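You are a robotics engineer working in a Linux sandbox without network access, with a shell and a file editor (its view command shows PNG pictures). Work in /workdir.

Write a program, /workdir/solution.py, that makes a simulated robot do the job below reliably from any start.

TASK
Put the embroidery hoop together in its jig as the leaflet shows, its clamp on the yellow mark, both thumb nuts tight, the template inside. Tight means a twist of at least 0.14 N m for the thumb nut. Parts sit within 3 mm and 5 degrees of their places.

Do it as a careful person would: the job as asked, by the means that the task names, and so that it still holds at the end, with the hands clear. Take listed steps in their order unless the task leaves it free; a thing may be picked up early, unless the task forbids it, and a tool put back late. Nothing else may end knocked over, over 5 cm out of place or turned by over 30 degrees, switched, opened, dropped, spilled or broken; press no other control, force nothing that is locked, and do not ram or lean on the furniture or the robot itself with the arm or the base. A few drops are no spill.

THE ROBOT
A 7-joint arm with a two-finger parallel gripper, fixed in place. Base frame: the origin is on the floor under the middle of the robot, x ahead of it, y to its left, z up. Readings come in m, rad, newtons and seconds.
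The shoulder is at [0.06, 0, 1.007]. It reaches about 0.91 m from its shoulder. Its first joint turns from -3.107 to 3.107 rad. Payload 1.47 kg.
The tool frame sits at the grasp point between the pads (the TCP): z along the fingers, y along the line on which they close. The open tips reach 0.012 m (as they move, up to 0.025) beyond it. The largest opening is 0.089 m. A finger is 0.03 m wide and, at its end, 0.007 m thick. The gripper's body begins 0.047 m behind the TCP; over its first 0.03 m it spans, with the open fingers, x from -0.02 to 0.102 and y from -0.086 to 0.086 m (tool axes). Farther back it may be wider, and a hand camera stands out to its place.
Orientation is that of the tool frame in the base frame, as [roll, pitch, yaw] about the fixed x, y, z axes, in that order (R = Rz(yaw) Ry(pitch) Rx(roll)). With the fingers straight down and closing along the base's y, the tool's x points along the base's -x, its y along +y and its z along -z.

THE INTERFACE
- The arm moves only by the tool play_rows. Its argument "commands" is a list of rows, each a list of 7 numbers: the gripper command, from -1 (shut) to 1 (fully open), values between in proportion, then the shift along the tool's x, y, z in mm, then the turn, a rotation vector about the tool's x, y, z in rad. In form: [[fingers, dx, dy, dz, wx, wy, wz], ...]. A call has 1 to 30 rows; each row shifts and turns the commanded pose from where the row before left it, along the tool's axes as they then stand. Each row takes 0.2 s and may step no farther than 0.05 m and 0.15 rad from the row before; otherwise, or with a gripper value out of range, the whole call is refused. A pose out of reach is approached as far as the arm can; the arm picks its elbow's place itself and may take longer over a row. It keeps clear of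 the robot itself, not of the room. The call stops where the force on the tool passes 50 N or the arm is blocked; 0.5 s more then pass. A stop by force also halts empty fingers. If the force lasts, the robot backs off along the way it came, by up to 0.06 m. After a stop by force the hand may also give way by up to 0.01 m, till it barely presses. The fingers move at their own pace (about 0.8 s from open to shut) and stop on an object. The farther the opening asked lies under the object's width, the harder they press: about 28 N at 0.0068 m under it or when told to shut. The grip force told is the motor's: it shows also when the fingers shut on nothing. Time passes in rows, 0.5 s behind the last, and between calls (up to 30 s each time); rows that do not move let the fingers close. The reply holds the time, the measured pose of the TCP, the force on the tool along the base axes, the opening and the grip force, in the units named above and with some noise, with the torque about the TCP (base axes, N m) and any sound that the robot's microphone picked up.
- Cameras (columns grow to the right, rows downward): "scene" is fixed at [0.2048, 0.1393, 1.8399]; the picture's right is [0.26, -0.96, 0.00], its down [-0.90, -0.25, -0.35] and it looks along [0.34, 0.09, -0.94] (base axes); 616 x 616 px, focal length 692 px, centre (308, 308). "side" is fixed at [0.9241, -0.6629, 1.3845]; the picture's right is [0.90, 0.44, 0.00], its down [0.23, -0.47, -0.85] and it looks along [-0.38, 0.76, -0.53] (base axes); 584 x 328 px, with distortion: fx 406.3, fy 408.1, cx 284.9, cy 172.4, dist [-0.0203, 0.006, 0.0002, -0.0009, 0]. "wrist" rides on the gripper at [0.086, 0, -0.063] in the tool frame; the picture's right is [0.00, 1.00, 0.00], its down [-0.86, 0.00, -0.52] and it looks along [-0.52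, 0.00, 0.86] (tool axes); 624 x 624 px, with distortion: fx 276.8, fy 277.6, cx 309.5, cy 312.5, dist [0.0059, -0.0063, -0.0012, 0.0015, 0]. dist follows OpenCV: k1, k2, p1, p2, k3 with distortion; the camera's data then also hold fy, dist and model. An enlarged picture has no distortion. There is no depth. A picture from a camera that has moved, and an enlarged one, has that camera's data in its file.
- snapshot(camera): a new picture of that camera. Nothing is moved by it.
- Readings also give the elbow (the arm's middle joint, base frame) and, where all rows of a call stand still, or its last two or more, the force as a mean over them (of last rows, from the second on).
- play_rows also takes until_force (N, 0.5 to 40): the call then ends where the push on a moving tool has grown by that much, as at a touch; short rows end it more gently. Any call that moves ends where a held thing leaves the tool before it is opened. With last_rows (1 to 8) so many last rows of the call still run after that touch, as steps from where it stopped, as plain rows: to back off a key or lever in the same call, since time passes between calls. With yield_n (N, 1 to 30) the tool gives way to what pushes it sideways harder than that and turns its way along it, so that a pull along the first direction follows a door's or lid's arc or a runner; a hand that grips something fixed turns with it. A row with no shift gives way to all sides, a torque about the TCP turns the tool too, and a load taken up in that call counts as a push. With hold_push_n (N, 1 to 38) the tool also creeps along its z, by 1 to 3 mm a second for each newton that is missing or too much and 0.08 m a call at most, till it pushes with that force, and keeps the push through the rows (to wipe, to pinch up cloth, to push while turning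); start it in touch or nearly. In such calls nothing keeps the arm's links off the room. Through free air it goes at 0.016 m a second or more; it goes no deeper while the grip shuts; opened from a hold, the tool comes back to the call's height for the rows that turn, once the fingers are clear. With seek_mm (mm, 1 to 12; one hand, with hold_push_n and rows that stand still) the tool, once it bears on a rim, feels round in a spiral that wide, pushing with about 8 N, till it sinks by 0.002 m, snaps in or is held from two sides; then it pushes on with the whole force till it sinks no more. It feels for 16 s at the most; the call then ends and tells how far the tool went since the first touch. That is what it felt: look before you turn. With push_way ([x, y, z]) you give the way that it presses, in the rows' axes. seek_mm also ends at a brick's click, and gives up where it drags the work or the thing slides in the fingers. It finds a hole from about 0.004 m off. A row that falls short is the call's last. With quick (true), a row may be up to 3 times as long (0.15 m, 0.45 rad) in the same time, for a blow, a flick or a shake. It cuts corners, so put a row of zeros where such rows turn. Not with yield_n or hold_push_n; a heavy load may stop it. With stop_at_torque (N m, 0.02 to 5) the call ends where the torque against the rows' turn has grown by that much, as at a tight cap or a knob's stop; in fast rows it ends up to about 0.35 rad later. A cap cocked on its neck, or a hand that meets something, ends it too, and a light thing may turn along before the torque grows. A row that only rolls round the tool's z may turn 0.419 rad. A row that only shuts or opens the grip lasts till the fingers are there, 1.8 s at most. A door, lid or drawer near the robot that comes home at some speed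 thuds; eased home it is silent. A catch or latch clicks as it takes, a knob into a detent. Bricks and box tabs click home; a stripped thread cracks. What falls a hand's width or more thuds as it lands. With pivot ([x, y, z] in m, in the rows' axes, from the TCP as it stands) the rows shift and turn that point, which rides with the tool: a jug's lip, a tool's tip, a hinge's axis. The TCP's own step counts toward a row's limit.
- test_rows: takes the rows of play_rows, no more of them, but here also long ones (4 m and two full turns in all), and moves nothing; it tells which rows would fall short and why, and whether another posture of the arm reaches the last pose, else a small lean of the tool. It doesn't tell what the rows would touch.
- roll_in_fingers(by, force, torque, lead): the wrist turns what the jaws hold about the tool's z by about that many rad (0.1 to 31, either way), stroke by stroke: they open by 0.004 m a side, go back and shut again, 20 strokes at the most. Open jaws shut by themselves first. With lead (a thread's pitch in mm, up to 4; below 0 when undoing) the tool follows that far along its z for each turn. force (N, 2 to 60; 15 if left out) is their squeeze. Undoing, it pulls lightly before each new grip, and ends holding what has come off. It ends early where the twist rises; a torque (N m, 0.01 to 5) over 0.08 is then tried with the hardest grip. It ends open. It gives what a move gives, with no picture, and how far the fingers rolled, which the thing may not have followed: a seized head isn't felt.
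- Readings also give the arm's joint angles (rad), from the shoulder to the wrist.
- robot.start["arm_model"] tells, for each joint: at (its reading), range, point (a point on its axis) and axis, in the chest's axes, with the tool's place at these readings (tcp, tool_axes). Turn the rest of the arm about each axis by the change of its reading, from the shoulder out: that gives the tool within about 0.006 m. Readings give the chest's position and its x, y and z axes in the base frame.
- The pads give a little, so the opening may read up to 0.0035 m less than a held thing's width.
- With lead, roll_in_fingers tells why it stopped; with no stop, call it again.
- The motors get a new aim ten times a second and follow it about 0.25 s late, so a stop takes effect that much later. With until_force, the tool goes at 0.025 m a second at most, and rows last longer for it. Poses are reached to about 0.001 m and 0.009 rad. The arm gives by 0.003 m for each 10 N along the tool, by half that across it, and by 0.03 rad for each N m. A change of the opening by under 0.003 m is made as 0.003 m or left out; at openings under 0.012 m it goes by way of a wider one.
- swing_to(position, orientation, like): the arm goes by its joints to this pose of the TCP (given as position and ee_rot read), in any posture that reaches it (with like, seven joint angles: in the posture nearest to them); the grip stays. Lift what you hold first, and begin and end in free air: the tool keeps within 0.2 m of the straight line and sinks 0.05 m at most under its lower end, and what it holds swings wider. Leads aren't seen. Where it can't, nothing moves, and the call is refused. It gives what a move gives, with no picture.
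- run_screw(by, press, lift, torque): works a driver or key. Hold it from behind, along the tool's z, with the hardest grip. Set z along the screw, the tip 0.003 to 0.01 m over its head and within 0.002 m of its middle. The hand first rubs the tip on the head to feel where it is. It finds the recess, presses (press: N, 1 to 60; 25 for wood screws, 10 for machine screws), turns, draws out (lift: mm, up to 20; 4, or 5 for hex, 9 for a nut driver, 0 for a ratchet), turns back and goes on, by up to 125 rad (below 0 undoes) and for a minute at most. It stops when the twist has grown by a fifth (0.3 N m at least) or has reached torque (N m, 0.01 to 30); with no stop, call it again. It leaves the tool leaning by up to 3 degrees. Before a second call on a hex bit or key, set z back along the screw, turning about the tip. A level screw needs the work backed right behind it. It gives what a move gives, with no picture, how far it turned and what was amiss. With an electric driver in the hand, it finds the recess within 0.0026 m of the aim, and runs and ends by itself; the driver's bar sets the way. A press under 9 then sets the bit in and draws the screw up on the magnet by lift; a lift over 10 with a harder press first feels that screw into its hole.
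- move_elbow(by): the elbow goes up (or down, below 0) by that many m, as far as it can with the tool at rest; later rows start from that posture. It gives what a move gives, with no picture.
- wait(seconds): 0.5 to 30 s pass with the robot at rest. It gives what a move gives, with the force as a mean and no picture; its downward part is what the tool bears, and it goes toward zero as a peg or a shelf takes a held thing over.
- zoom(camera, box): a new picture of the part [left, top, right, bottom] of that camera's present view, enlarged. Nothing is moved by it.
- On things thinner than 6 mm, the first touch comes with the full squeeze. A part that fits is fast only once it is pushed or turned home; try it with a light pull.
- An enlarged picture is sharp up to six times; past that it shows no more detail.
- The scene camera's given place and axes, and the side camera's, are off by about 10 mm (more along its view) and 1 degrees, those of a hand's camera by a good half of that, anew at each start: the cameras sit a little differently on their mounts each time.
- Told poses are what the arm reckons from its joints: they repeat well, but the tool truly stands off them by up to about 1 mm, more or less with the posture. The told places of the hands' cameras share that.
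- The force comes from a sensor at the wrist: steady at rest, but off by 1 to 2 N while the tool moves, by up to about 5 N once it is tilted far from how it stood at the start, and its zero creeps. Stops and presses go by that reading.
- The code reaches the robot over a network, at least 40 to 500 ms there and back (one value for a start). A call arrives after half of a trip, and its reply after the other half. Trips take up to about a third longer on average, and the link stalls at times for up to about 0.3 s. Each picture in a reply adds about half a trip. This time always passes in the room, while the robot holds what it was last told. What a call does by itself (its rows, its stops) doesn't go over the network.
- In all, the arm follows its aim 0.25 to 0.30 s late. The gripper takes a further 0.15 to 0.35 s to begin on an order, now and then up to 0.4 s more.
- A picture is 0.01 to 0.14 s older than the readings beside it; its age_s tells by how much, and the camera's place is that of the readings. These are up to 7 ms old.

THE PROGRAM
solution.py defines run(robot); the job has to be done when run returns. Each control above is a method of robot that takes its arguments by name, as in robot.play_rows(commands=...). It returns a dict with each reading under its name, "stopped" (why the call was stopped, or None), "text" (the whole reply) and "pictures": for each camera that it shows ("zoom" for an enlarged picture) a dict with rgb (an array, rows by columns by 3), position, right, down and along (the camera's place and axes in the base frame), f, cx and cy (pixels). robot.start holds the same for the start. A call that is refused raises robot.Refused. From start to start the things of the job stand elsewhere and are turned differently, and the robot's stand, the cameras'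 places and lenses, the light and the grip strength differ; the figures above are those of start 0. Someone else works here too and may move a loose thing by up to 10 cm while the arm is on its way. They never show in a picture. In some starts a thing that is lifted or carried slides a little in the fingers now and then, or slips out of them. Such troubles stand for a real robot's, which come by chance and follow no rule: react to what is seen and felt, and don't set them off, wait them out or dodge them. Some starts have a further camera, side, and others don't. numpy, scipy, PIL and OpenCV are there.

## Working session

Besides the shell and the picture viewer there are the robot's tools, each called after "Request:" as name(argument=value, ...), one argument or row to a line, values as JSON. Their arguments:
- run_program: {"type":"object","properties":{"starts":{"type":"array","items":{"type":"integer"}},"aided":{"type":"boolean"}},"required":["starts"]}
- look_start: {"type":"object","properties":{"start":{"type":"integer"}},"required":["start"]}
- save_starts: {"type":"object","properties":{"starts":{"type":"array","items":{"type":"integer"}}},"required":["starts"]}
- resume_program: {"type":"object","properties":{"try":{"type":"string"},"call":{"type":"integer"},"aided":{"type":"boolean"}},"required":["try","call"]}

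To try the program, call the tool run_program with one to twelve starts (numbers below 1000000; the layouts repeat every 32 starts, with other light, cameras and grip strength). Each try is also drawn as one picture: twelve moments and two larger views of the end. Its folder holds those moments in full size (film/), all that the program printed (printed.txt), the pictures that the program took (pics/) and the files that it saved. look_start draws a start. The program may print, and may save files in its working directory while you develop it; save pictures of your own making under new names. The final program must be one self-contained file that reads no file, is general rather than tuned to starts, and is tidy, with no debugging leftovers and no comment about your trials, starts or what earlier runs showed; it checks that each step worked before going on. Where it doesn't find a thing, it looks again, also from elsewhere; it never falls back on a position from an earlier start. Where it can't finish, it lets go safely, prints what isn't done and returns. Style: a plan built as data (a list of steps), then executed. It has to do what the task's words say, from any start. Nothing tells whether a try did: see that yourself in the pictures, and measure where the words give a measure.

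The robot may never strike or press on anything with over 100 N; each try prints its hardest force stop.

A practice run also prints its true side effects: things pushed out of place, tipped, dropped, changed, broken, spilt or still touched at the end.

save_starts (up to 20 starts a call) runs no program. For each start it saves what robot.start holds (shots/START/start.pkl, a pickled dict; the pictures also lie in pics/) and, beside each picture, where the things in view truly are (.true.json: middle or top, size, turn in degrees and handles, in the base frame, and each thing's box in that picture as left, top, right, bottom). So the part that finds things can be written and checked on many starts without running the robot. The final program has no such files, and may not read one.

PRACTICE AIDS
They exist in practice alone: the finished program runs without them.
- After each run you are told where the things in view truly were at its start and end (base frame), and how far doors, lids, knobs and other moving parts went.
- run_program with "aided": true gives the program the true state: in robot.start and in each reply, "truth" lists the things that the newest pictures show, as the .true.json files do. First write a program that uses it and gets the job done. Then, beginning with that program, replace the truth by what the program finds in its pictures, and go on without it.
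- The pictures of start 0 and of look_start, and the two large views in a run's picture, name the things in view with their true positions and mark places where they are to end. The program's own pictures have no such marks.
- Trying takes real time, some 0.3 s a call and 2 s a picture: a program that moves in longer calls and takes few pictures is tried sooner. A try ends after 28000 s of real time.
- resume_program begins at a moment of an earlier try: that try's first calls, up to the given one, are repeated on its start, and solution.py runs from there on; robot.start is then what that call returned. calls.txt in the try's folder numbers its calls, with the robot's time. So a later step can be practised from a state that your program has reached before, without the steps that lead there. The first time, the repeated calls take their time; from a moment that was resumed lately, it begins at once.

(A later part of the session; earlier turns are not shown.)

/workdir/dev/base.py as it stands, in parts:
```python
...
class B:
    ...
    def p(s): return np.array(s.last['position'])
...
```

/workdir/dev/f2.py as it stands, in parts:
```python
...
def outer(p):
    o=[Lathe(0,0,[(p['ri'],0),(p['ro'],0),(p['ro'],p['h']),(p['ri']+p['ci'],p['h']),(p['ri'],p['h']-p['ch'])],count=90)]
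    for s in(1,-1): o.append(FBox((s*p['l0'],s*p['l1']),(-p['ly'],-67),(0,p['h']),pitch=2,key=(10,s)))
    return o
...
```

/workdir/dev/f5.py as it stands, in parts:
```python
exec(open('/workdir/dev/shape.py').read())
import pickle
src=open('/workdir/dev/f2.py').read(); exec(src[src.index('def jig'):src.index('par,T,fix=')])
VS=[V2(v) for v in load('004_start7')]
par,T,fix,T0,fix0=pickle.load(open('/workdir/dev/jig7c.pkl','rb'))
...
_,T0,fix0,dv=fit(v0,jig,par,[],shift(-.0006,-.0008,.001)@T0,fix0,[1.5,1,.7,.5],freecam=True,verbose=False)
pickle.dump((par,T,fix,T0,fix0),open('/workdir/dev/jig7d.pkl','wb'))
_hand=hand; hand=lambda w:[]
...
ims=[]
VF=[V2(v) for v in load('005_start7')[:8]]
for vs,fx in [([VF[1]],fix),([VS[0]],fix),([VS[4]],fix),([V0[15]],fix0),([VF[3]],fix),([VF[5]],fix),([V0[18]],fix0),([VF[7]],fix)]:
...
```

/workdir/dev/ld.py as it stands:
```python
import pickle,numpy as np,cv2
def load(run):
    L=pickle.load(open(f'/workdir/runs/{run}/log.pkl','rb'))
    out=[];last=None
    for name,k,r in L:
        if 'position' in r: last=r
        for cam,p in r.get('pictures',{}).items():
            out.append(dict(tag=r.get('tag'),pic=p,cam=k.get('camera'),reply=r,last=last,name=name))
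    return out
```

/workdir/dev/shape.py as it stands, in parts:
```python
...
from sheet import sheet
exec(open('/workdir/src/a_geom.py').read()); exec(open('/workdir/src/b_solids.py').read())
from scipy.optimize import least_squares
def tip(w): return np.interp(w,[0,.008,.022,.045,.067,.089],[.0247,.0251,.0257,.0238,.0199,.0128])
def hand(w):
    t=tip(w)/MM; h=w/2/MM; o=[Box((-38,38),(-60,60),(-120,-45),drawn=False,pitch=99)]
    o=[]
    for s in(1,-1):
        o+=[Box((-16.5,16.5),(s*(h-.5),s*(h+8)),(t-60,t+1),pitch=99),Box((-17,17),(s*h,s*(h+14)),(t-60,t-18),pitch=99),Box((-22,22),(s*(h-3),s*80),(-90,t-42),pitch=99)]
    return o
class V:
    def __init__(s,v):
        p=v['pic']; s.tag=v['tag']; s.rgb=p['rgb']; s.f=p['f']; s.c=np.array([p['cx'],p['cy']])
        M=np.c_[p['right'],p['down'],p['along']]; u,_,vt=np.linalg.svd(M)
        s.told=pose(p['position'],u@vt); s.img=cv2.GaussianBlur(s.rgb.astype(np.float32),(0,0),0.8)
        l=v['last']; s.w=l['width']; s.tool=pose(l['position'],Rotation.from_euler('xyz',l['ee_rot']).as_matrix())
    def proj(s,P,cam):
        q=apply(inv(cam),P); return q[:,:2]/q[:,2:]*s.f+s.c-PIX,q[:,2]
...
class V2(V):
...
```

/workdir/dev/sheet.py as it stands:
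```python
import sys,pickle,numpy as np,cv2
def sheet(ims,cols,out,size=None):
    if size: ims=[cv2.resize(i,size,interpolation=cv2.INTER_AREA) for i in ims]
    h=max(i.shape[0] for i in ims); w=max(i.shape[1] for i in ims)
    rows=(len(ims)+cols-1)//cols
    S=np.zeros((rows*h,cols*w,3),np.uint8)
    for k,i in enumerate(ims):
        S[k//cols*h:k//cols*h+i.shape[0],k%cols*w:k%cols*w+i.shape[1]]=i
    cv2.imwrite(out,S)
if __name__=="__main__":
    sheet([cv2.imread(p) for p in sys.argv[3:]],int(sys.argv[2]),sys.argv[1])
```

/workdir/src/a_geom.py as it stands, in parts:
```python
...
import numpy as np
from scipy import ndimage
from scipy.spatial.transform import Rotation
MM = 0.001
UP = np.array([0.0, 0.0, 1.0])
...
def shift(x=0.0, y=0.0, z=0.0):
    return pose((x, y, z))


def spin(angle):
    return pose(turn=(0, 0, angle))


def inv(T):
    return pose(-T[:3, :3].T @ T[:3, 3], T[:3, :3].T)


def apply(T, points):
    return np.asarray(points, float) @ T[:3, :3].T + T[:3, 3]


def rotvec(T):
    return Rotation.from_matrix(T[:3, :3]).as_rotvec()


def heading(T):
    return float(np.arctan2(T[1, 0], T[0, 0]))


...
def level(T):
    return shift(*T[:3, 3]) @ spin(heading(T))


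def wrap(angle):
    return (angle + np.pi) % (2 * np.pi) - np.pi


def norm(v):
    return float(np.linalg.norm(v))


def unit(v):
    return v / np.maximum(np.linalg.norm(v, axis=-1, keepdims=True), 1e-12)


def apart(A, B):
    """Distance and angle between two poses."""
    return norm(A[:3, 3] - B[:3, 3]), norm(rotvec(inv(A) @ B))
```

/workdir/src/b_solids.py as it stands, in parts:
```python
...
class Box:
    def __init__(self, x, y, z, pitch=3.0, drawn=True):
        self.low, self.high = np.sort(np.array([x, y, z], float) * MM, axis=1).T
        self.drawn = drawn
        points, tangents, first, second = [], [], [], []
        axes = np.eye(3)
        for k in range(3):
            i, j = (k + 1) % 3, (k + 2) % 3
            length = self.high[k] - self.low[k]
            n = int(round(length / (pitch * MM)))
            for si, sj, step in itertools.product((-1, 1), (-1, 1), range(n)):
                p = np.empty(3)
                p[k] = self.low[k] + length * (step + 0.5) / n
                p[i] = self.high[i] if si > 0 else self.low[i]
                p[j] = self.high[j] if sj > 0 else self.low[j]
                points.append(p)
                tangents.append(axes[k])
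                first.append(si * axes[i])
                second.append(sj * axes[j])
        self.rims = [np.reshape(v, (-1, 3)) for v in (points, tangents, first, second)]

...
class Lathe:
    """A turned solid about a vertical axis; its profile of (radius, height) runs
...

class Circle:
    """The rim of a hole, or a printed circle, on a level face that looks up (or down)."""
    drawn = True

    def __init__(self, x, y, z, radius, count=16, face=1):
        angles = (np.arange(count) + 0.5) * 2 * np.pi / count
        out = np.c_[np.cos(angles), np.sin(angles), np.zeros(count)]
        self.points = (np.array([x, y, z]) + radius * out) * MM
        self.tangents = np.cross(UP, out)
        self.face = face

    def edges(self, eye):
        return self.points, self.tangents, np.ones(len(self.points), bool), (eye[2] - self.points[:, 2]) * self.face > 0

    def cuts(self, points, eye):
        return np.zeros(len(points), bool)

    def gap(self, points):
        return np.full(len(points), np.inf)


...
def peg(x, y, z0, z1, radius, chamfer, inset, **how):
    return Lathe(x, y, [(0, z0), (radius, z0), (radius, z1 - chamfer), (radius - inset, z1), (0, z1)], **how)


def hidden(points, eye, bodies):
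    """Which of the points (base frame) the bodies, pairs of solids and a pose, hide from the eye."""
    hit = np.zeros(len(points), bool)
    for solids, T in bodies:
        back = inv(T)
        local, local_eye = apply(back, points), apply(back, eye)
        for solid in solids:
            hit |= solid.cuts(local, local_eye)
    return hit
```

View /workdir/dev/s1.png

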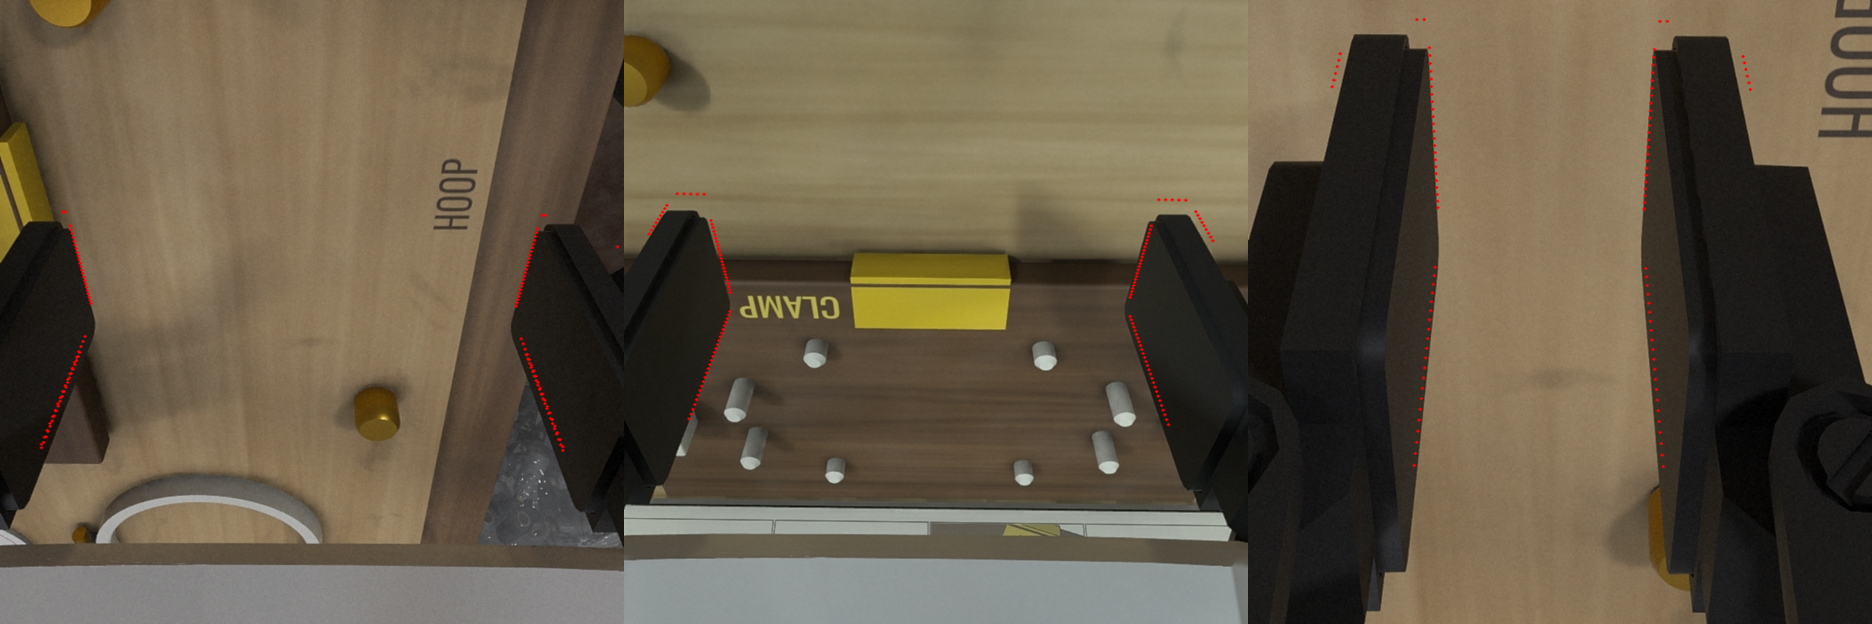

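```bash
cd /workdir; cat > dev/f6.py <<'EOF'
exec(open('/workdir/dev/shape.py').read())
import pickle
par,T,fix,T0,fix0=pickle.load(open('/workdir/dev/jig7d.pkl','rb'))
VF=[V2(v) for v in load('005_start7')[:8]]; VS=[V2(v) for v in load('004_start7')]
ims=[]
for v in (VF[1],VF[3]):
  for s in(1,-1):
    xs,zs=np.meshgrid(np.arange(-25,25,.1),np.arange(-30,30,.1))
    P=np.c_[xs.ravel(),np.full(xs.size,s*v.w/2/MM),zs.ravel()]*MM
    uv,_=v.proj(apply(v.tool,P),v.told@fix); uv=uv.reshape(*xs.shape,2).astype(np.float32)
    im=cv2.remap(v.rgb[...,::-1],uv[...,0],uv[...,1],cv2.INTER_CUBIC)
    g=im.astype(float).sum(2)
    def cross(p,c):
        hi=np.median(p[-8:]); lo=np.median(p[:8]); k=np.argmax(p>(hi+lo)/2); return round(c[k]-(c[k]-c[k-1])*(p[k]-(hi+lo)/2)/(p[k]-p[k-1]),2)
    t=int((tip(v.w)/MM+30)*10)
    print(v.w,s,'tip z at x=-10,0,10',[cross(g[t-50:t+30,i-5:i+5].mean(1),zs[t-50:t+30,0]) for i in(150,250,350)],'back x',[cross(g[j-5:j+5,70:150].mean(0)[::-1],xs[0,70:150][::-1]) for j in(t-70,t-150,t-250)])
    im=(255*(im/255.)**.5).astype(np.uint8)
    for x in(-15,0,15): cv2.line(im,(250+x*10,0),(250+x*10,20),(0,0,255))
    cv2.line(im,(0,t),(40,t),(0,0,255))
    ims.append(im)
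sheet(ims,4,'/workdir/dev/s1.png',size=(375,450))
v=VS[26]; TJ=T
xs,ys=np.meshgrid(np.arange(160,310,.25),np.arange(-100,-240,-.25)); P=np.c_[xs.ravel(),ys.ravel(),np.full(xs.size,-1.)]*MM
uv,_=v.proj(apply(TJ,P),v.told@fix); uv=uv.reshape(*xs.shape,2).astype(np.float32); im=cv2.remap(v.rgb[...,::-1],uv[...,0],uv[...,1],cv2.INTER_CUBIC)
im=(255*(im/255.)**.6).astype(np.uint8)
for x in range(160,310,10): cv2.line(im,((x-160)*4,265),((x-160)*4,285),(0,0,255)); cv2.putText(im,str(x),((x-160)*4-12,300),0,.35,(0,255,255))
cv2.imwrite('/workdir/dev/s2.png',im)
# leaflet lean from the scene picture of start 7
EOF
python3 dev/f6.py
```

```text
0.0888 1 tip z at x=-10,0,10 [np.float64(10.55), np.float64(10.57), np.float64(10.64)] back x [np.float64(-14.22), np.float64(-14.01), np.float64(-14.28)]
0.0888 -1 tip z at x=-10,0,10 [np.float64(10.22), np.float64(10.24), np.float64(10.2)] back x [np.float64(-13.96), np.float64(-10.32), np.float64(-13.96)]
0.0529 1 tip z at x=-10,0,10 [np.float64(20.74), np.float64(20.8), np.float64(20.84)] back x [np.float64(-14.39), np.float64(-14.37), np.float64(-14.39)]
0.0529 -1 tip z at x=-10,0,10 [np.float64(20.25), np.float64(20.23), np.float64(20.18)] back x [np.float64(-13.98), np.float64(-13.88), np.float64(-13.89)]
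```

View /workdir/dev/s1.png

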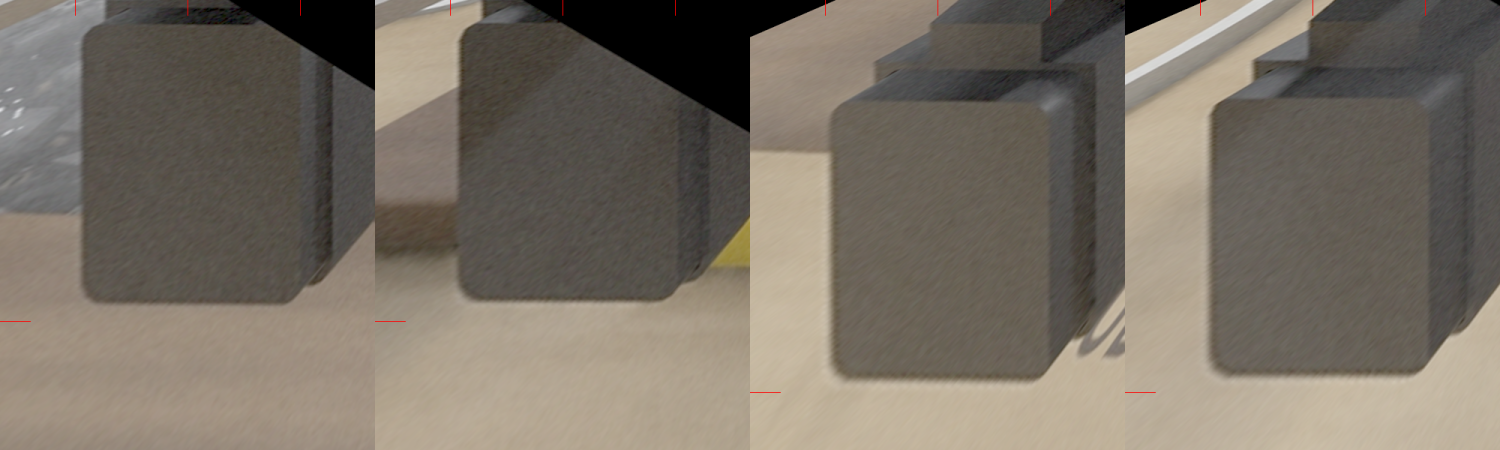

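View /workdir/dev/s2.png

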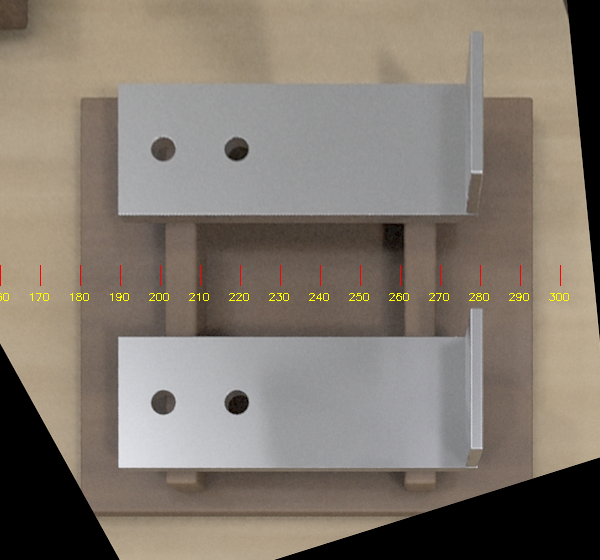

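```bash
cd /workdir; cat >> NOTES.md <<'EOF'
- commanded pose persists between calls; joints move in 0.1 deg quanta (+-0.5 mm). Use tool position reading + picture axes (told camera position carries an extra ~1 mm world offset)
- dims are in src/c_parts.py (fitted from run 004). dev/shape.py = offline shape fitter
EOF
python3 - <<'EOF'
import re
s=open('/workdir/src/b_solids.py').read()
s=s.replace('''    def __init__(self, x, y, z, pitch=3.0, drawn=True):
        self.low, self.high = np.sort(np.array([x, y, z], float) * MM, axis=1).T
        self.drawn = drawn
''','''    def __init__(self, x, y, z, pitch=3.0, drawn=True):
        self.low, self.high = np.sort(np.array([x, y, z], float) * MM, axis=1).T
        self.drawn = drawn
''')
s=s.replace('''class Circle:
    """The rim of a hole, or a printed circle, on a level face that looks up (or down)."""
    drawn = True

    def __init__(self, x, y, z, radius, count=16, face=1):
        angles = (np.arange(count) + 0.5) * 2 * np.pi / count
        out = np.c_[np.cos(angles), np.sin(angles), np.zeros(count)]
        self.points = (np.array([x, y, z]) + radius * out) * MM
        self.tangents = np.cross(UP, out)
        self.face = face

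    def edges(self, eye):
        return self.points, self.tangents, np.ones(len(self.points), bool), (eye[2] - self.points[:, 2]) * self.face > 0
''','''class Trace:
    """A line through the given points (mm) that shows as an edge, on a face with the given normal."""
    drawn = True

    def __init__(self, corners, pitch=2.0, face=UP):
        corners = np.array(corners, float) * MM
        pieces = []
        for a, b in zip(corners[:-1], corners[1:]):
            n = max(1, int(round(norm(b - a) / (pitch * MM))))
            pieces.append((a + np.outer((np.arange(n) + 0.5) / n, b - a), np.tile(unit(b - a), (n, 1))))
        self.points, self.tangents = (np.concatenate(v) for v in zip(*pieces))
        self.face = np.array(face, float)

    def edges(self, eye):
        return self.points, self.tangents, np.ones(len(self.points), bool), (eye - self.points) @ self.face > 0
''')
s=s.replace('''def hidden(points''','''def circle(x, y, z, radius, count=16, **how):
    angles = np.linspace(0, 2 * np.pi, count + 1)
    reach = radius / np.cos(np.pi / count)
    return Trace(np.c_[x + reach * np.cos(angles), y + reach * np.sin(angles), np.full(count + 1, z)], pitch=99, **how)


def rectangle(x, y, z, **how):
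    return Trace([(x[i], y[j], z) for i, j in ((0, 0), (1, 0), (1, 1), (0, 1), (0, 0))], **how)


def gaps(points, bodies):
    """How far each point lies from the nearest of the bodies."""
    least = np.full(len(points), np.inf)
    for solids, T in bodies:
        local = apply(inv(T), points)
        for solid in solids:
            least = np.minimum(least, solid.gap(local))
    return least


def hidden(points''')
s=s.replace("            n = int(round(length / (pitch * MM)))\n","            n = int(round(length / (pitch * MM))) if drawn else 0\n")
open('/workdir/src/b_solids.py','w').write(s)
EOF
cat > src/c_parts.py <<'EOF'


# ---------------------------------------------------------------- the hand (tool frame)

FULL_OPENING = 0.0888
FINGER_HALF = 15.5 * MM


def tip_reach(opening):
    """How far the finger tips stand beyond the TCP."""
    return float(np.interp(opening, [0, 0.008, 0.022, 0.045, 0.067, 0.089],
                           [0.0240, 0.0244, 0.0250, 0.0231, 0.0192, 0.0120]))


def hand_solids(opening):
    """What the hand hides from its camera."""
    tip, half = tip_reach(opening) / MM, opening / 2 / MM
    solids = [Box((-40, 38), (-50, 50), (-110, -44), drawn=False)]
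    for s in (1, -1):
        solids += [Box((-16, 16), (s * (half - 0.6), s * (half + 8)), (tip - 60, tip + 0.6), drawn=False),
                   Box((-16, 16), (s * half, s * (half + 14)), (tip - 60, tip - 15), drawn=False),
                   Box((-19, 21), (s * (half + 1), s * (half + 24)), (-90, tip - 35), drawn=False),
                   Box((-19, 21), (s * (half + 1), s * 85), (-90, tip - 48), drawn=False)]
    return solids


def pad_outlines(opening):
    """The lower and the far edge of both pads of the wide open hand."""
    half = opening / 2 / MM
    return [Trace(line, pitch=0.7, face=(0, -s, 0)) for s in (1, -1)
            for line in ([(-11.5, s * half, 10.5), (11.5, s * half, 10.5)],
                         [(-14.3, s * half, 7.5), (-14.3, s * half, -20)])]


def finger_points(opening):
    tip, half = tip_reach(opening), opening / 2
    rows = [(0, 0), (0, 0.0035), (0, 0.007), (0.009, 0), (0.009, 0.007), (0.017, 0.013), (0.035, 0.02)]
    return np.array([(x, s * (half + out), tip - back) for x in np.linspace(-FINGER_HALF, FINGER_HALF, 7)
                     for s in (1, -1) for back, out in rows])


BODY_POINTS = np.array([(x, y, z) for z in (-0.047, -0.08) for x in (-0.04, 0.0, 0.04) for y in (-0.086, 0, 0.086)]
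                       + [(x, y, z) for z in (-0.047, -0.08) for x in (0.075, 0.105) for y in (-0.03, 0.03)]
                       + [(0.08 * np.cos(a), 0.08 * np.sin(a), z) for z in (-0.14, -0.2, -0.26)
                          for a in np.arange(8) * np.pi / 4])


# ---------------------------------------------------------------- the parts (sizes in mm)
# The jig's frame lies in the middle of its top, x along it and the yellow mark at -y.
# A part's frame lies in its underside.

BOARD_Z = -16 * MM
TABLE_Z = -22 * MM
EAR_TOP = 17.2
ARM_THICKNESS = 2.5
STUD_X = 74.0
STUD_TOP = 29.0
NUT_HEIGHT = 15.2
CORNERS = list(itertools.product((1, -1), (1, -1)))

JIG = ([Box((-160, 160), (-95, 95), (-16, 0), drawn=False),
        Box((-34, 34), (-99, -95), (-13.5, 0), drawn=False),
        rectangle((-34, 34), (-93.1, -66), 0.1, pitch=3)]
       + [Box((s * 122.2, s * 137.8), (-11.8, 11.8), (0, EAR_TOP)) for s in (1, -1)]
       + [peg(s * 52.6, t * 52.6, 0, 9.35, 5, 2.35, 1.93, count=12) for s, t in CORNERS]
       + [peg(s * 92, t * 21.9, 0, 17.35, 5, 2.35, 1.93, count=12) for s, t in CORNERS])
BOARD = [Box((-360, 360), (-268, 332), (-22, -16), drawn=False), Box((-900, 900), (-310, 500), (-60, -22), drawn=False)]
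LEAFLET = [Box((-215, 215), (130 + 0.35 * h, 330), (h - 16, h + 14), drawn=False) for h in range(0, 270, 30)]
BESIDE_BOARD = [Box((-900, -405), (-310, 500), (-22, 85), drawn=False), Box((540, 900), (-310, 500), (-22, 250), drawn=False)]


def pinch(x, y, tip_z, closing, width, lean=0.0):
    """The tool's pose that takes a part at (x, y), closing along the given heading and
    leaning about that line, with the lowest corner of the tips at tip_z (all in mm)."""
    along = np.array([np.cos(closing), np.sin(closing), 0.0])
    axes = pose(turn=np.c_[np.cross(along, -UP), along, -UP]) @ pose(turn=(0, lean, 0))
    middle = np.array([x, y, tip_z]) * MM + UP * (FINGER_HALF - 0.001) * abs(np.sin(lean))
    return shift(*middle) @ axes @ shift(z=-tip_reach(width * MM))


class Grasp:
    def __init__(self, x, y, tip_z, closing, width, lean=0.0, cost=0.0, play=11.0):
        self.pose = pinch(x, y, tip_z, closing, width, lean)
        self.width = width * MM
        self.opening = (width + play) * MM
        self.lean = lean
        self.cost = cost + 4 * abs(lean)


def wall_grasps(radius, width, tip_z, angles, lean=0.0, cost=lambda a: 0.0):
    """Grasps across a ring's wall; a leaning finger is slid along so that it bears about the chosen point."""
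    slide = -np.sin(lean) * 9.0
    return [Grasp(radius * np.cos(a) - s * slide * np.sin(a), radius * np.sin(a) + s * slide * np.cos(a),
                  tip_z, a + (s < 0) * np.pi, width, lean, cost(a), play=13.0)
            for a in np.radians(angles) for s in (1, -1)]


def round_grasps(tip_z, width):
    return [Grasp(0, 0, tip_z, a, width, play=14.0) for a in np.radians(np.arange(0, 360, 15))]


class Part:
    """period: the turn after which it looks the same (0 if round); face: the height of its
    broad top (mm); colour: the name of its colour; extent: its x and y range and height (mm)."""

    def __init__(self, name, solids, period, face, colour, extent, grasps):
        self.name, self.solids, self.period = name, solids, period
        self.face, self.colour, self.grasps = face * MM, colour, grasps
        x, y, height = extent
        self.height = height * MM
        self.corners = np.array(list(itertools.product(x, y, (0, height)))) * MM
        self.middle = self.corners.mean(0)
        self.radius = max(np.abs(x).max(), np.abs(y).max()) * MM
        eye = np.array([0.0, 0.0, 1.0])
        self.points = np.concatenate([s.edges(eye)[0] for s in solids if s.drawn])[::3]


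OUTER = Part(
    "outer ring",
    [Lathe(0, 0, [(60.35, 0), (68.5, 0), (68.5, 10), (61.3, 10), (60.35, 8.9)], count=90)]
    + [Box((s * 2.15, s * 13.85), (-82.5, -66), (0, 10), pitch=1.5) for s in (1, -1)]
    + [Box((-26, 26), (-80, -72), (1, 9), drawn=False)],
    period=2 * np.pi, face=10, colour="pale", extent=((-69, 69), (-83, 69), 10),
    grasps=wall_grasps(63.6, 9.5, 1.5, [-20, -10, 0, 10, 20, 70, 80, 90, 100, 110, 160, 170, 180, 190, 200],
                       cost=lambda a: 0.6 * np.sin(a) ** 2))

INNER = Part(
    "inner ring",
    [Lathe(0, 0, [(52.9, 0), (58.85, 0), (60, 1.4), (60, EAR_TOP), (52.9, EAR_TOP)], count=90)]
    + [solid for s in (1, -1) for solid in (
        Box((s * 57, s * 99.8), (-15.8, 15.8), (11.6, EAR_TOP), pitch=2),
        peg(s * STUD_X, 0, EAR_TOP, STUD_TOP, 2.5, 1.2, 0.9, count=12),
        peg(s * 92, 0, EAR_TOP, 23, 2.5, 2.4, 1.0, count=12))],
    period=np.pi, face=EAR_TOP, colour="green", extent=((-100, 100), (-60, 60), STUD_TOP),
    grasps=wall_grasps(55.5, 8.5, 5.0, range(-140, -39, 10), cost=lambda a: 0.5 * np.cos(a) ** 2))

ARM = Part(
    "hoop arm",
    [Box((-8.5, 79.5), (-16, 16), (0, ARM_THICKNESS), drawn=False),
     Box((76.5, 79.5), (-16, 16), (0, 15.7), drawn=False),
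     Trace([(76, 16, ARM_THICKNESS), (-8.5, 16, ARM_THICKNESS), (-8.5, -16, ARM_THICKNESS), (76, -16, ARM_THICKNESS)], pitch=1.5),
     rectangle((76.6, 79.5), (-16, 16), 15.7),
     circle(0, 0, ARM_THICKNESS, 3.0, 24), circle(18, 0, ARM_THICKNESS, 3.0, 24)],
    period=2 * np.pi, face=ARM_THICKNESS, colour="pale", extent=((-8.5, 79.5), (-16, 16), 16),
    grasps=[Grasp(42, 0, -5.0 - 7 * abs(lean), s * np.pi / 2, 32, lean, cost=1.0 * (s < 0), play=10.0)
            for s in (1, -1) for lean in (0, 0.1, -0.1, 0.2, -0.2, 0.3, -0.3)]
    + [Grasp(78, 0, 4.0, closing, 3, lean, cost=6.0, play=14.0)
       for closing in (0, np.pi) for lean in (0, 0.15, -0.15, 0.3, -0.3)])

NUT = Part(
    "thumb nut", [peg(0, 0, 0, NUT_HEIGHT, 11, 3.1, 1.9, count=48)],
    period=0, face=NUT_HEIGHT - 3, colour="brass", extent=((-11, 11), (-11, 11), NUT_HEIGHT),
    grasps=round_grasps(4.8, 22))

TEMPLATE = Part(
    "template",
    [Lathe(0, 0, [(0, 0), (52, 0), (52, 2.4), (0, 2.4)], drawn=False), circle(0, 0, 2.4, 52, 96),
     peg(0, 0, 2.4, 28.2, 8, 1.0, 1.0)],
    period=0, face=2.4, colour="pale", extent=((-52, 52), (-52, 52), 28.2),
    grasps=round_grasps(8.0, 16))
EOF
cat > src/d_vision.py <<'EOF'


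# ---------------------------------------------------------------- seeing

def camera_pose(picture):
    u, _, vt = np.linalg.svd(np.c_[picture["right"], picture["down"], picture["along"]])
    return pose(picture["position"], u @ vt)


class View:
    """An undistorted picture and its camera's pose; a wrist picture also knows the tool and the hand."""

    def __init__(self, picture, camera, tool=None, opening=None):
        self.rgb, self.f = np.ascontiguousarray(picture["rgb"]), float(picture["f"])
        self.centre = np.array([picture["cx"], picture["cy"]], float) - 0.5
        if picture.get("dist") is not None:
            lens = np.array([[self.f, 0, self.centre[0]], [0, picture["fy"], self.centre[1]], [0, 0, 1]])
            ideal = np.array([[self.f, 0, self.centre[0]], [0, self.f, self.centre[1]], [0, 0, 1]])
            self.rgb = cv2.undistort(self.rgb, lens, np.array(picture["dist"], float), None, ideal)
        self.size = np.array(self.rgb.shape[1::-1])
        self.smooth = cv2.GaussianBlur(self.rgb.astype(np.float32), (0, 0), 0.8)
        self.camera, self.tool, self.opening = camera, tool, opening
        self.hand = [] if tool is None else [(hand_solids(opening), tool)]
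        self.tensors = {}

    @property
    def eye(self):
        return self.camera[:3, 3]

    def project(self, points):
        local = apply(inv(self.camera), points)
        depth = np.maximum(local[:, 2], 1e-4)
        return local[:, :2] / depth[:, None] * self.f + self.centre, depth

    def shows(self, points, others=(), hand=True):
        pixels, _ = self.project(points)
        seen = ((pixels > 5) & (pixels < self.size - 6)).all(1)
        seen[seen] = ~hidden(points[seen], self.eye, list(others) + (self.hand if hand else []))
        return seen

    def meets(self, point, height):
        """Where the line of sight through a point crosses a level."""
        way = point - self.eye
        return self.eye + way * (height - self.eye[2]) / way[2]

    def tensor(self, blur):
        """Products of the colour gradients, spread over so many pixels."""
        blur = max(1, int(round(blur)))
        if blur not in self.tensors:
            gx, gy = (cv2.Sobel(self.smooth, cv2.CV_32F, *d, scale=1 / 8) for d in ((1, 0), (0, 1)))
            parts = np.dstack([(gx * gx).sum(2), (gx * gy).sum(2), (gy * gy).sum(2)])
            parts /= (parts[..., :1] + parts[..., 2:] + 40.0)
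            self.tensors[blur] = cv2.GaussianBlur(parts, (0, 0), 0.5 * blur)
        return self.tensors[blur]


class Edges:
    """The edges of a body that a view should show, and how they move in it."""

    def __init__(self, view, solids, T, others=(), hand=True):
        drawn = [s for s in solids if s.drawn]
        eye = apply(inv(T), view.eye)
        points, tangents, outline, front = (np.concatenate(v) for v in zip(*(s.edges(eye) for s in drawn)))
        world = apply(T, points)
        front[front] = view.shows(world[front], [(solids, T), *others], hand)
        self.view, self.points = view, world[front]
        self.outline = outline[front] & ~hidden(self.points, 2 * self.points - view.eye, [(drawn, T)])
        self.pixels, depth = view.project(self.points)
        self.along = unit(view.project(apply(T, points[front] + 1e-4 * tangents[front]))[0] - self.pixels)
        self.across = np.c_[-self.along[:, 1], self.along[:, 0]]
        self.pixel_size = depth / view.f
        self.gain = np.c_[self.across, -(self.across * (self.pixels - view.centre)).sum(1) / view.f]

    def measure(self, reach):
        """Offsets (m) to the edges found within reach, and how clear these are (0 to 1)."""
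        if not len(self.points):
            return np.zeros(0), np.zeros(0)
        span = int(max(2, reach / np.median(self.pixel_size))) + 1
        steps = np.arange(-span - 1, span + 2)
        profile = 0
        for side in (-1, 0, 1):
            at = (self.pixels + side * self.along)[:, None] + steps[None, :, None] * self.across[:, None]
            at = at.astype(np.float32)
            profile = profile + cv2.remap(self.view.smooth, at[..., 0], at[..., 1], cv2.INTER_LINEAR,
                                          borderMode=cv2.BORDER_REPLICATE) / 3
        slope = np.linalg.norm(profile[:, 2:] - profile[:, :-2], axis=2) / 2
        peaks = (slope[:, 1:-1] >= slope[:, 2:]) & (slope[:, 1:-1] > slope[:, :-2]) & (slope[:, 1:-1] > 2.0)
        merit = peaks * np.minimum(slope[:, 1:-1], 12 + 0.1 * slope[:, 1:-1]) * np.exp(-1.1 * (steps[2:-2] / span) ** 2)
        rows, best = np.arange(len(merit)), merit.argmax(1) + 1
        a, b, c = (slope[rows, best + k] for k in (-1, 0, 1))
        offset = steps[1:-1][best] + np.clip(0.5 * (a - c) / np.minimum(a - 2 * b + c, -1e-6), -0.5, 0.5)
        return offset * self.pixel_size, np.where(merit.max(1) > 0, np.clip(b / 9, 0, 1), 0)

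    def weighted(self, reach):
        offset, clear = self.measure(reach)
        scale = np.maximum(reach / 3.5, 0.4 * self.pixel_size)
        return offset, clear * np.where(self.outline, 1.0, 0.6) / (1 + (offset / scale) ** 2) / (0.3 * MM) ** 2

    def by_body(self, pivot):
        gain = self.gain @ self.view.camera[:3, :3].T
        return np.c_[gain, np.cross(self.points - pivot, gain)]

    def by_camera(self):
        return -np.c_[self.gain, np.cross(apply(inv(self.view.camera), self.points), self.gain)]


def nudged(T, step, pivot):
    return shift(*(pivot + step[:3])) @ pose(turn=step[3:]) @ shift(*-pivot) @ T


def slide(view, solids, T, span, turn, others=(), pivot=(0, 0, 0), cells=6):
    """The best match of a body's edges on a grid of level shifts (within span) and turns about its z."""
    edges = Edges(view, solids, T, others)
    if len(edges.points) < 10:
        return T
    pivot = apply(T, pivot)
    keep = np.flatnonzero(edges.outline)[::1 + edges.outline.sum() // 500]
    points, across = edges.points[keep], edges.across[keep]
    step = span / cells
    tensor = view.tensor(min(10, 0.9 * step / np.median(edges.pixel_size)))
    form = np.c_[across[:, 0] ** 2 - 0.3, 2 * across[:, 0] * across[:, 1], across[:, 1] ** 2 - 0.3]
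    grid = np.arange(-cells, cells + 1) * step
    shifts = np.array([(x, y, 0.0) for x in grid for y in grid])
    lever = np.linalg.norm(points - pivot, axis=1).max()
    count = int(min(10, np.ceil(turn * lever / step)))
    best = (-np.inf, T)
    for angle in np.linspace(-turn, turn, 2 * count + 1):
        rotation = T[:3, 2] * angle
        turned = apply(nudged(np.eye(4), np.r_[0, 0, 0, rotation], pivot), points)
        pixels, _ = view.project((turned[None] + shifts[:, None]).reshape(-1, 3))
        u, v = np.clip(np.rint(pixels), 0, view.size - 1).astype(int).T
        score = (tensor[v, u].reshape(len(shifts), -1, 3) * form).sum((1, 2))
        k = score.argmax()
        if score[k] > best[0]:
            best = (score[k], nudged(T, np.r_[shifts[k], rotation], pivot))
    return best[1]


def fit(views, solids, T, sigma, reach=2 * MM, others=(), prior=None, pivot=(0, 0, 0)):
    """Moves a body until its edges lie on those of the views. sigma says how far it may be
    from the prior pose: level shift, height, tilt, turn. Returns the pose and its match (0 to 1)."""
    prior = T if prior is None else prior
    stiffness = np.diag(1 / np.array(sigma, float)[[0, 0, 1, 2, 2, 3]] ** 2)
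    while True:
        for _ in range(2):
            centre = apply(T, pivot)
            normal = stiffness.copy()
            right = stiffness @ np.r_[apply(prior, pivot) - centre, rotvec(prior @ inv(T))]
            for view in views:
                edges = Edges(view, solids, T, others)
                offset, weight = edges.weighted(reach)
                J = edges.by_body(centre)
                normal += J.T @ (J * weight[:, None])
                right += J.T @ (weight * offset)
            T = nudged(T, np.linalg.solve(normal, right), centre)
        if reach < 0.5 * MM:
            return T, match(views, solids, T, others)
        reach *= 0.6


def match(views, solids, T, others=()):
    """The share of a body's outline that the views show where it should be."""
    hits = []
    for view in views:
        edges = Edges(view, solids, T, others)
        offset, clear = edges.measure(0.6 * MM)
        near = np.abs(offset) < np.maximum(0.3 * MM, 0.8 * edges.pixel_size)
        hits.append((near * np.minimum(clear * 2.5, 1))[edges.outline])
    hits = np.concatenate(hits)
    return float(hits.sum() / max(len(hits), 20))


def refine_mount(views, jig, mount):
    """Fits the wrist camera's mount and the jig's pose together, to the jig and to the open pads."""
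    for reach in np.repeat([3.0, 2.0, 1.2, 0.8, 0.5], 2) * MM:
        normal = np.diag(np.r_[np.full(6, 1e2), np.full(3, 1e4), np.full(3, 1e3)])
        normal[3, 3] = normal[4, 4] = 1 / 0.0005 ** 2
        right = -normal[:, 3:5] @ rotvec(jig @ inv(level(jig)))[:2]
        for view in views:
            on_jig = Edges(view, JIG, jig)
            on_pads = Edges(view, pad_outlines(view.opening), view.tool, hand=False)
            for edges, by_jig, share in ((on_jig, on_jig.by_body(jig[:3, 3]), 1.0),
                                         (on_pads, np.zeros((len(on_pads.points), 6)), 2.0)):
                offset, weight = edges.weighted(reach)
                J = np.c_[by_jig, edges.by_camera()]
                normal += share * J.T @ (J * weight[:, None])
                right += share * J.T @ (weight * offset)
        step = np.linalg.solve(normal, right)
        jig, mount = nudged(jig, step[:6], jig[:3, 3]), mount @ pose(step[6:9], step[9:])
        for view in views:
            view.camera = view.tool @ mount
    return jig, mount


def first_mount(views, sightings, mount):
    """The mount under which the jig's poses, as each view saw it, agree best."""
    relative = [inv(view.camera) @ T for view, T in zip(views, sightings)]

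    def misfit(x):
        jig, camera = level(sightings[0]) @ pose(x[:3], (0, 0, x[3])), mount @ pose(x[4:7], x[7:])
        errors = [inv(jig) @ view.tool @ camera @ seen for view, seen in zip(views, relative)]
        return np.concatenate([np.r_[e[:3, 3] / MM, rotvec(e) / 0.006] for e in errors] + [x[4:7] / 0.01, x[7:] / 0.012])

    x = least_squares(misfit, np.zeros(10), x_scale=0.01, loss="soft_l1").x
    return level(sightings[0]) @ pose(x[:3], (0, 0, x[3])), mount @ pose(x[4:7], x[7:])


CELL = 2.5 * MM
BOARD_COLOUR = np.array([150.0, 128.0, 90.0])


def from_above(view, frame, xs, ys, height, others=()):
    """The picture laid onto a level of a frame, the points of that grid and which of them it shows."""
    grid = np.stack(np.meshgrid(np.arange(*xs, CELL), np.arange(*ys, CELL), [height]), -1)[:, :, 0]
    points = apply(frame, grid.reshape(-1, 3))
    pixels = np.clip(view.project(points)[0], -9, 9999).reshape(*grid.shape[:2], 2).astype(np.float32)
    image = cv2.remap(view.smooth, pixels[..., 0], pixels[..., 1], cv2.INTER_LINEAR)
    return image, grid, view.shows(points, others).reshape(grid.shape[:2])


def colour_map(image, name):
    r, g, b = np.moveaxis(image, -1, 0)
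    warmth = ((r + g) / 2 - b) / ((r + g) / 2 + b + 10)
    if name == "green":
        value = ((g - r) / (g + r + 10) - 0.06) / 0.12
    elif name == "brass":
        value = np.minimum((warmth - 0.32) / 0.14, (g / (r + 1) - 0.45) / 0.1)
    else:
        value = np.minimum(np.minimum((0.135 - warmth) / 0.07, (b - 50) / 25), (0.16 - np.abs(g - r) / (g + r + 10)) / 0.08)
    return np.clip(value, 0, 1).astype(np.float32)


def white_balance(view, jig):
    """Gains that give the board its usual colour, or None if too little of it shows."""
    image, _, seen = from_above(view, jig, (-0.35, 0.35), (-0.26, 0.12), BOARD_Z, [(JIG, jig)])
    if seen.sum() < 3000:
        return None
    gains = BOARD_COLOUR / np.median(image[seen], axis=0)
    return (gains * np.clip(gains[1], 0.6, 1.7) / gains[1]).astype(np.float32)


def spot_jig(view, height):
    """Finds the jig by its yellow mark and its pins. Returns the pose and its match."""
    frame = shift(z=height)
    image, grid, seen = from_above(view, frame, (-0.1, 1.1), (-0.9, 0.9), 0.0)
    yellow = (colour_map(image, "brass") > 0.5) & (image[..., 1] > 0.7 * image[..., 0]) & seen
    labels, count = ndimage.label(ndimage.binary_opening(ndimage.binary_closing(yellow, iterations=1), iterations=2))
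    best = (None, 0.0)
    for label in range(1, count + 1):
        patch = grid[labels == label][:, :2].astype(np.float32)
        (x, y), (a, b), angle = cv2.minAreaRect(patch)
        if not (0.05 < max(a, b) < 0.085 and 0.018 < min(a, b) < 0.055):
            continue
        mark = np.array([0, -0.083, 0])
        for flip, lift in itertools.product((0, np.pi), (0.0, 0.01, -0.01)):
            T = (shift(*view.meets(np.array([x, y, height]), height + lift))
                 @ spin(np.radians(angle) + (b > a) * np.pi / 2 + flip) @ shift(*-mark))
            T = slide(view, JIG, T, 0.009, 0.1, pivot=mark)
            found = fit([view], JIG, T, (0.01, 0.01, 0.015, 0.05), reach=4 * MM)
            best = max(best, found, key=lambda f: f[1])
    return best


def stencil(part, angle):
    """A mask that is positive on a part's top, negative around it, and sums to zero."""
    n = int(part.radius / CELL) + 6
    line = np.arange(-n, n + 1) * CELL
    grid = np.stack(np.meshgrid(line, line, [part.face - MM]), -1).reshape(-1, 3)
    gap = gaps(grid, [([s for s in part.solids if s.drawn or part in (ARM, TEMPLATE)], spin(angle))])
    inside = np.clip(0.5 - gap / CELL, 0, 1)
    around = (gap > 3 * MM) & (gap < 12 * MM)
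    return (inside / inside.sum() - around / around.sum()).reshape(2 * n + 1, -1).astype(np.float32)


STENCILS = {}


def spot(view, part, jig, gains, floor, others=()):
    """Places on the work top where something of the part's colour and shape lies: (score, pose)."""
    image, grid, seen = from_above(view, jig, (-0.46, 0.52), (-0.35, 0.25), floor + part.face, others)
    colour = np.where(seen, colour_map(image * gains, part.colour) - 0.5, 0).astype(np.float32)
    angles = np.arange(0, part.period, np.pi / 36) if part.period else np.zeros(1)
    if part not in STENCILS:
        STENCILS[part] = [stencil(part, a) for a in angles]
    scores = np.array([cv2.filter2D(colour, -1, k, borderType=cv2.BORDER_CONSTANT) for k in STENCILS[part]])
    found = []
    while len(found) < 4:
        k, row, column = np.unravel_index(scores.argmax(), scores.shape)
        if scores[k, row, column] < 0.3:
            break
        T = shift(*grid[row, column, :2], floor) @ spin(angles[k])
        found.append((float(scores[k, row, column]), jig @ T))
        for j, a in enumerate(angles):
            middles = grid[..., :2] + apply(spin(a), part.middle)[:2]
            scores[j][np.linalg.norm(middles - apply(T, part.middle)[:2], axis=2) < max(0.018, 0.45 * part.radius)] = 0
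    return found
EOF
sed -i 's/^from scipy import ndimage/from scipy import ndimage\nfrom scipy.optimize import least_squares/' src/a_geom.py
cat > src/e_arm.py <<'EOF'


# ---------------------------------------------------------------- moving

class Trouble(Exception):
    """A step didn't go as it should."""


class Dropped(Trouble):
    """The part left the fingers."""


def reading_pose(reply):
    return pose(reply["position"], Rotation.from_euler("xyz", reply["ee_rot"]).as_matrix())


def between(A, B, share, turn=0.0):
    """A pose on the way from A to B that makes the given turn about the vertical."""
    rest = rotvec(inv(A) @ spin(-turn) @ B)
    axes = spin(turn * share) @ A @ pose(turn=rest * share)
    return pose(A[:3, 3] + share * (B[:3, 3] - A[:3, 3]), axes[:3, :3])


def downward(position, direction, lean=0.0):
    """The tool pointing down with its x (the camera's side) along a heading; a positive lean tips it toward its x."""
    return shift(*position) @ spin(direction) @ pose(turn=(np.pi, 0, 0)) @ pose(turn=(0, lean, 0))


class Kinematics:
    """Tells whether, and with which joint angles, the arm reaches a pose with its elbow up."""

    def __init__(self, start):
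        model = start["arm_model"]
        chest = pose(start["chest position"], np.array(start["chest axes"], float).T)
        self.at, self.range = np.array(model["at"]), np.array(model["range"])
        self.points = apply(chest, model["point"])
        self.axes = unit(np.array(model["axis"]) @ chest[:3, :3].T)
        self.tool = chest @ pose(model["tcp"], Rotation.from_matrix(np.array(model["tool_axes"]).T).as_matrix())
        self.shoulder = self.points[1]

    def forward(self, q):
        T, axes, points = np.eye(4), np.empty((7, 3)), np.empty((7, 3))
        for k, turn in enumerate(Rotation.from_rotvec(self.axes * (q - self.at)[:, None]).as_matrix()):
            axes[k], points[k] = T[:3, :3] @ self.axes[k], apply(T, self.points[k])
            T = T @ pose(self.points[k] - turn @ self.points[k], turn)
        T = T @ self.tool
        return T, np.r_[np.cross(axes, T[:3, 3] - points).T, axes.T]

    def bearing(self, T):
        return float(np.arctan2(*(T[:3, 3] - self.shoulder)[1::-1]))

    def roll(self, T):
        """About the last joint's angle: zero with the camera on the far side."""
        return wrap(self.bearing(T) - heading(T))

    def solve(self, goal, spare=0.6):
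        """Joint angles for a pose, or None; spare is the least angle of the elbow joint."""
        q = np.array([self.bearing(goal), 0.5, 0.0, 1.6, 0.0, 1.0, self.roll(goal)])
        free = [0, 1, 3, 4, 5, 6]
        for _ in range(25):
            T, J = self.forward(q)
            error = np.r_[goal[:3, 3] - T[:3, 3], rotvec(goal @ inv(T))]
            if np.abs(error).max() < 2e-4:
                q[6] = wrap(q[6])
                return q if (np.abs(q - self.range.mean(1)) < np.ptp(self.range) / 2).all() and q[3] >= spare else None
            J = J[:, free]
            step = np.linalg.solve(J.T @ J + 1e-5 * np.eye(6), J.T @ error)
            q[free] += step * min(1.0, 0.5 / np.abs(step).max())
            q[3] = max(q[3], spare - 0.05)
        return None

    def within_reach(self, T):
        """The pose, drawn toward the shoulder as far as needed."""
        inward = unit((self.shoulder - T[:3, 3]) * [1, 1, 0])
        for distance in np.r_[0, 0.003 * 1.5 ** np.arange(12)]:
            drawn = shift(*inward * distance) @ T
            if self.solve(drawn) is not None:
                return drawn
        return T


class Arm:
    """The robot's controls, with the commanded pose kept track of."""

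    def __init__(self, robot):
        self.robot, self.reply = robot, robot.start
        self.kinematics = Kinematics(robot.start)
        self.aim = self.pose
        self.fingers = 1.0
        self.holding = False
        self.told_mount = inv(self.pose) @ camera_pose(robot.start["pictures"]["wrist"])
        self.mount = self.told_mount
        self.lens = robot.start["pictures"]["wrist"]

    @property
    def pose(self):
        return reading_pose(self.reply)

    @property
    def opening(self):
        return self.reply["width"]

    def call(self, control, **arguments):
        try:
            self.reply = getattr(self.robot, control)(**arguments)
        except self.robot.Refused as refusal:
            raise Trouble(f"{control} was refused: {refusal}") from refusal
        return self.reply["stopped"]

    def play(self, poses, **options):
        """Goes through the poses, a row each. Returns why it stopped early, or None."""
        for first in range(0, len(poses), 30):
            batch = poses[first:first + 30]
            steps = [inv(a) @ b for a, b in zip([self.aim] + batch, batch)]
            rows = [[self.fingers, *(s[:3, 3] / MM).tolist(), *rotvec(s).tolist()] for s in steps]
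            stopped = self.call("play_rows", commands=rows, **options)
            start, self.aim = self.aim, batch[-1]
            if stopped:
                way = unit(self.aim[:3, 3] - start[:3, 3])
                straight = apart(start, self.aim)[1] < 0.005
                on_line = pose(start[:3, 3] + way * (way @ (self.pose[:3, 3] - start[:3, 3])), start[:3, :3])
                self.aim = on_line if straight and apart(on_line, self.pose)[0] < 2 * MM else self.pose
                if self.holding and ("left" in stopped or "slipped" in stopped):
                    raise Dropped(stopped)
                return stopped
        return None

    def line(self, goal, turn=0.0, step=0.03, swivel=0.14):
        """Poses that lead to the goal, starting and ending gently."""
        distance = norm(goal[:3, 3] - self.aim[:3, 3])
        angle = abs(turn) + apart(spin(turn) @ self.aim, goal)[1]
        n = max(1, int(np.ceil(max(distance / step, angle / swivel))))
        speeds = np.r_[0.4, np.ones(n), 0.4] if n > 1 else np.ones(1)
        return [between(self.aim, goal, share, turn) for share in np.cumsum(speeds) / speeds.sum()]

    def move(self, goal, turn=0.0, step=0.03):
        stopped = self.play(self.line(goal, turn, step))
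        if stopped:
            raise Trouble(stopped)

    def feel(self, goal, force, step=0.004):
        """Moves toward the goal until it meets something. Tells whether it did."""
        return self.play(self.line(goal, step=step), until_force=force) is not None

    def settle(self, goal, point=(0, 0, 0), tolerance=0.45 * MM):
        """Moves to the goal and corrects until a point of the tool is there by the readings."""
        self.move(goal, step=0.012)
        for _ in range(4):
            error = apply(goal, point) - apply(self.pose, point)
            turn = rotvec(goal @ inv(self.pose))
            if norm(error[:2]) < tolerance and abs(error[2]) < 2 * tolerance and norm(turn) < 0.008:
                break
            self.move(nudged(self.aim, 0.7 * np.r_[error, turn * (norm(turn) > 0.004)], apply(self.aim, point)))
            self.aim = goal

    def swing(self, goal):
        """Goes by the joints to a pose, with the elbow up."""
        q = self.kinematics.solve(goal)
        stopped = self.call("swing_to", position=goal[:3, 3].tolist(), like=q.tolist(),
                            orientation=Rotation.from_matrix(goal[:3, :3]).as_euler("xyz").tolist())
        self.aim = self.pose if stopped else goal
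        if stopped:
            raise Trouble(stopped)

    def open_to(self, opening):
        self.holding = False
        self.fingers = float(np.clip((opening - 0.0447) / 0.0441, -1, 1))
        self.play([self.aim])
        if abs(self.opening - opening) > 0.003:
            self.play([self.aim] * 3)

    def shut(self):
        self.fingers = -1.0
        self.play([self.aim])
        self.play([self.aim] * 2)

    def wrist_view(self, picture):
        tool = pose(self.pose[:3, 3], (camera_pose(picture) @ inv(self.told_mount))[:3, :3])
        return View(picture, tool @ self.mount, tool, self.opening)

    def rest(self):
        self.call("wait", seconds=0.5)

    def snapshot(self):
        return self.wrist_view(self.robot.snapshot(camera="wrist")["pictures"]["wrist"])

    def zoom(self, points, margin=0.006):
        """An enlarged wrist picture of the points."""
        local = apply(inv(self.pose @ self.mount), points)
        depth = np.maximum(local[:, 2:], 0.02)
        size = self.lens["rgb"].shape[0]
        pixels = np.clip(local[:, :2] / depth * self.lens["f"] + [self.lens["cx"], self.lens["cy"]], 0, [size, 0.85 * size])
        half = np.clip(np.ptp(pixels, axis=0).max() / 2 + margin * self.lens["f"] / np.median(depth), size / 12, size / 2 - 1)
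        middle = np.clip((pixels.min(0) + pixels.max(0)) / 2, half, size - half)
        box = [int(v) for v in (*(middle - half), *(middle + half))]
        return self.wrist_view(self.robot.zoom(camera="wrist", box=box)["pictures"]["zoom"])
EOF
cat > dev/lib.py <<'EOF'
import sys,glob,json,pickle,time; sys.path.insert(0,'/workdir/dev')
from sheet import sheet
for f in sorted(glob.glob('/workdir/src/*.py')): exec(compile(open(f).read(),f,'exec'))
np.set_printoptions(suppress=True,linewidth=200,precision=4)
def overlay(v,bodies,others=(),hand=True):
    im=np.ascontiguousarray(v.rgb[...,::-1])
    for sol,T in bodies:
        e=Edges(v,sol,T,[b for b in list(bodies)+list(others) if b[0] is not sol or b[1] is not T],hand)
        for p,s in zip(e.pixels,e.outline): cv2.circle(im,tuple((p*16).astype(int).tolist()),14,(0,0,255) if s else (255,255,0),-1,cv2.LINE_AA,4)
    return im
def truth(s):
    T=[]
    for f in glob.glob(f'/workdir/shots/{s}/pics/*.true.json'):
        for x in json.load(open(f))['things']:
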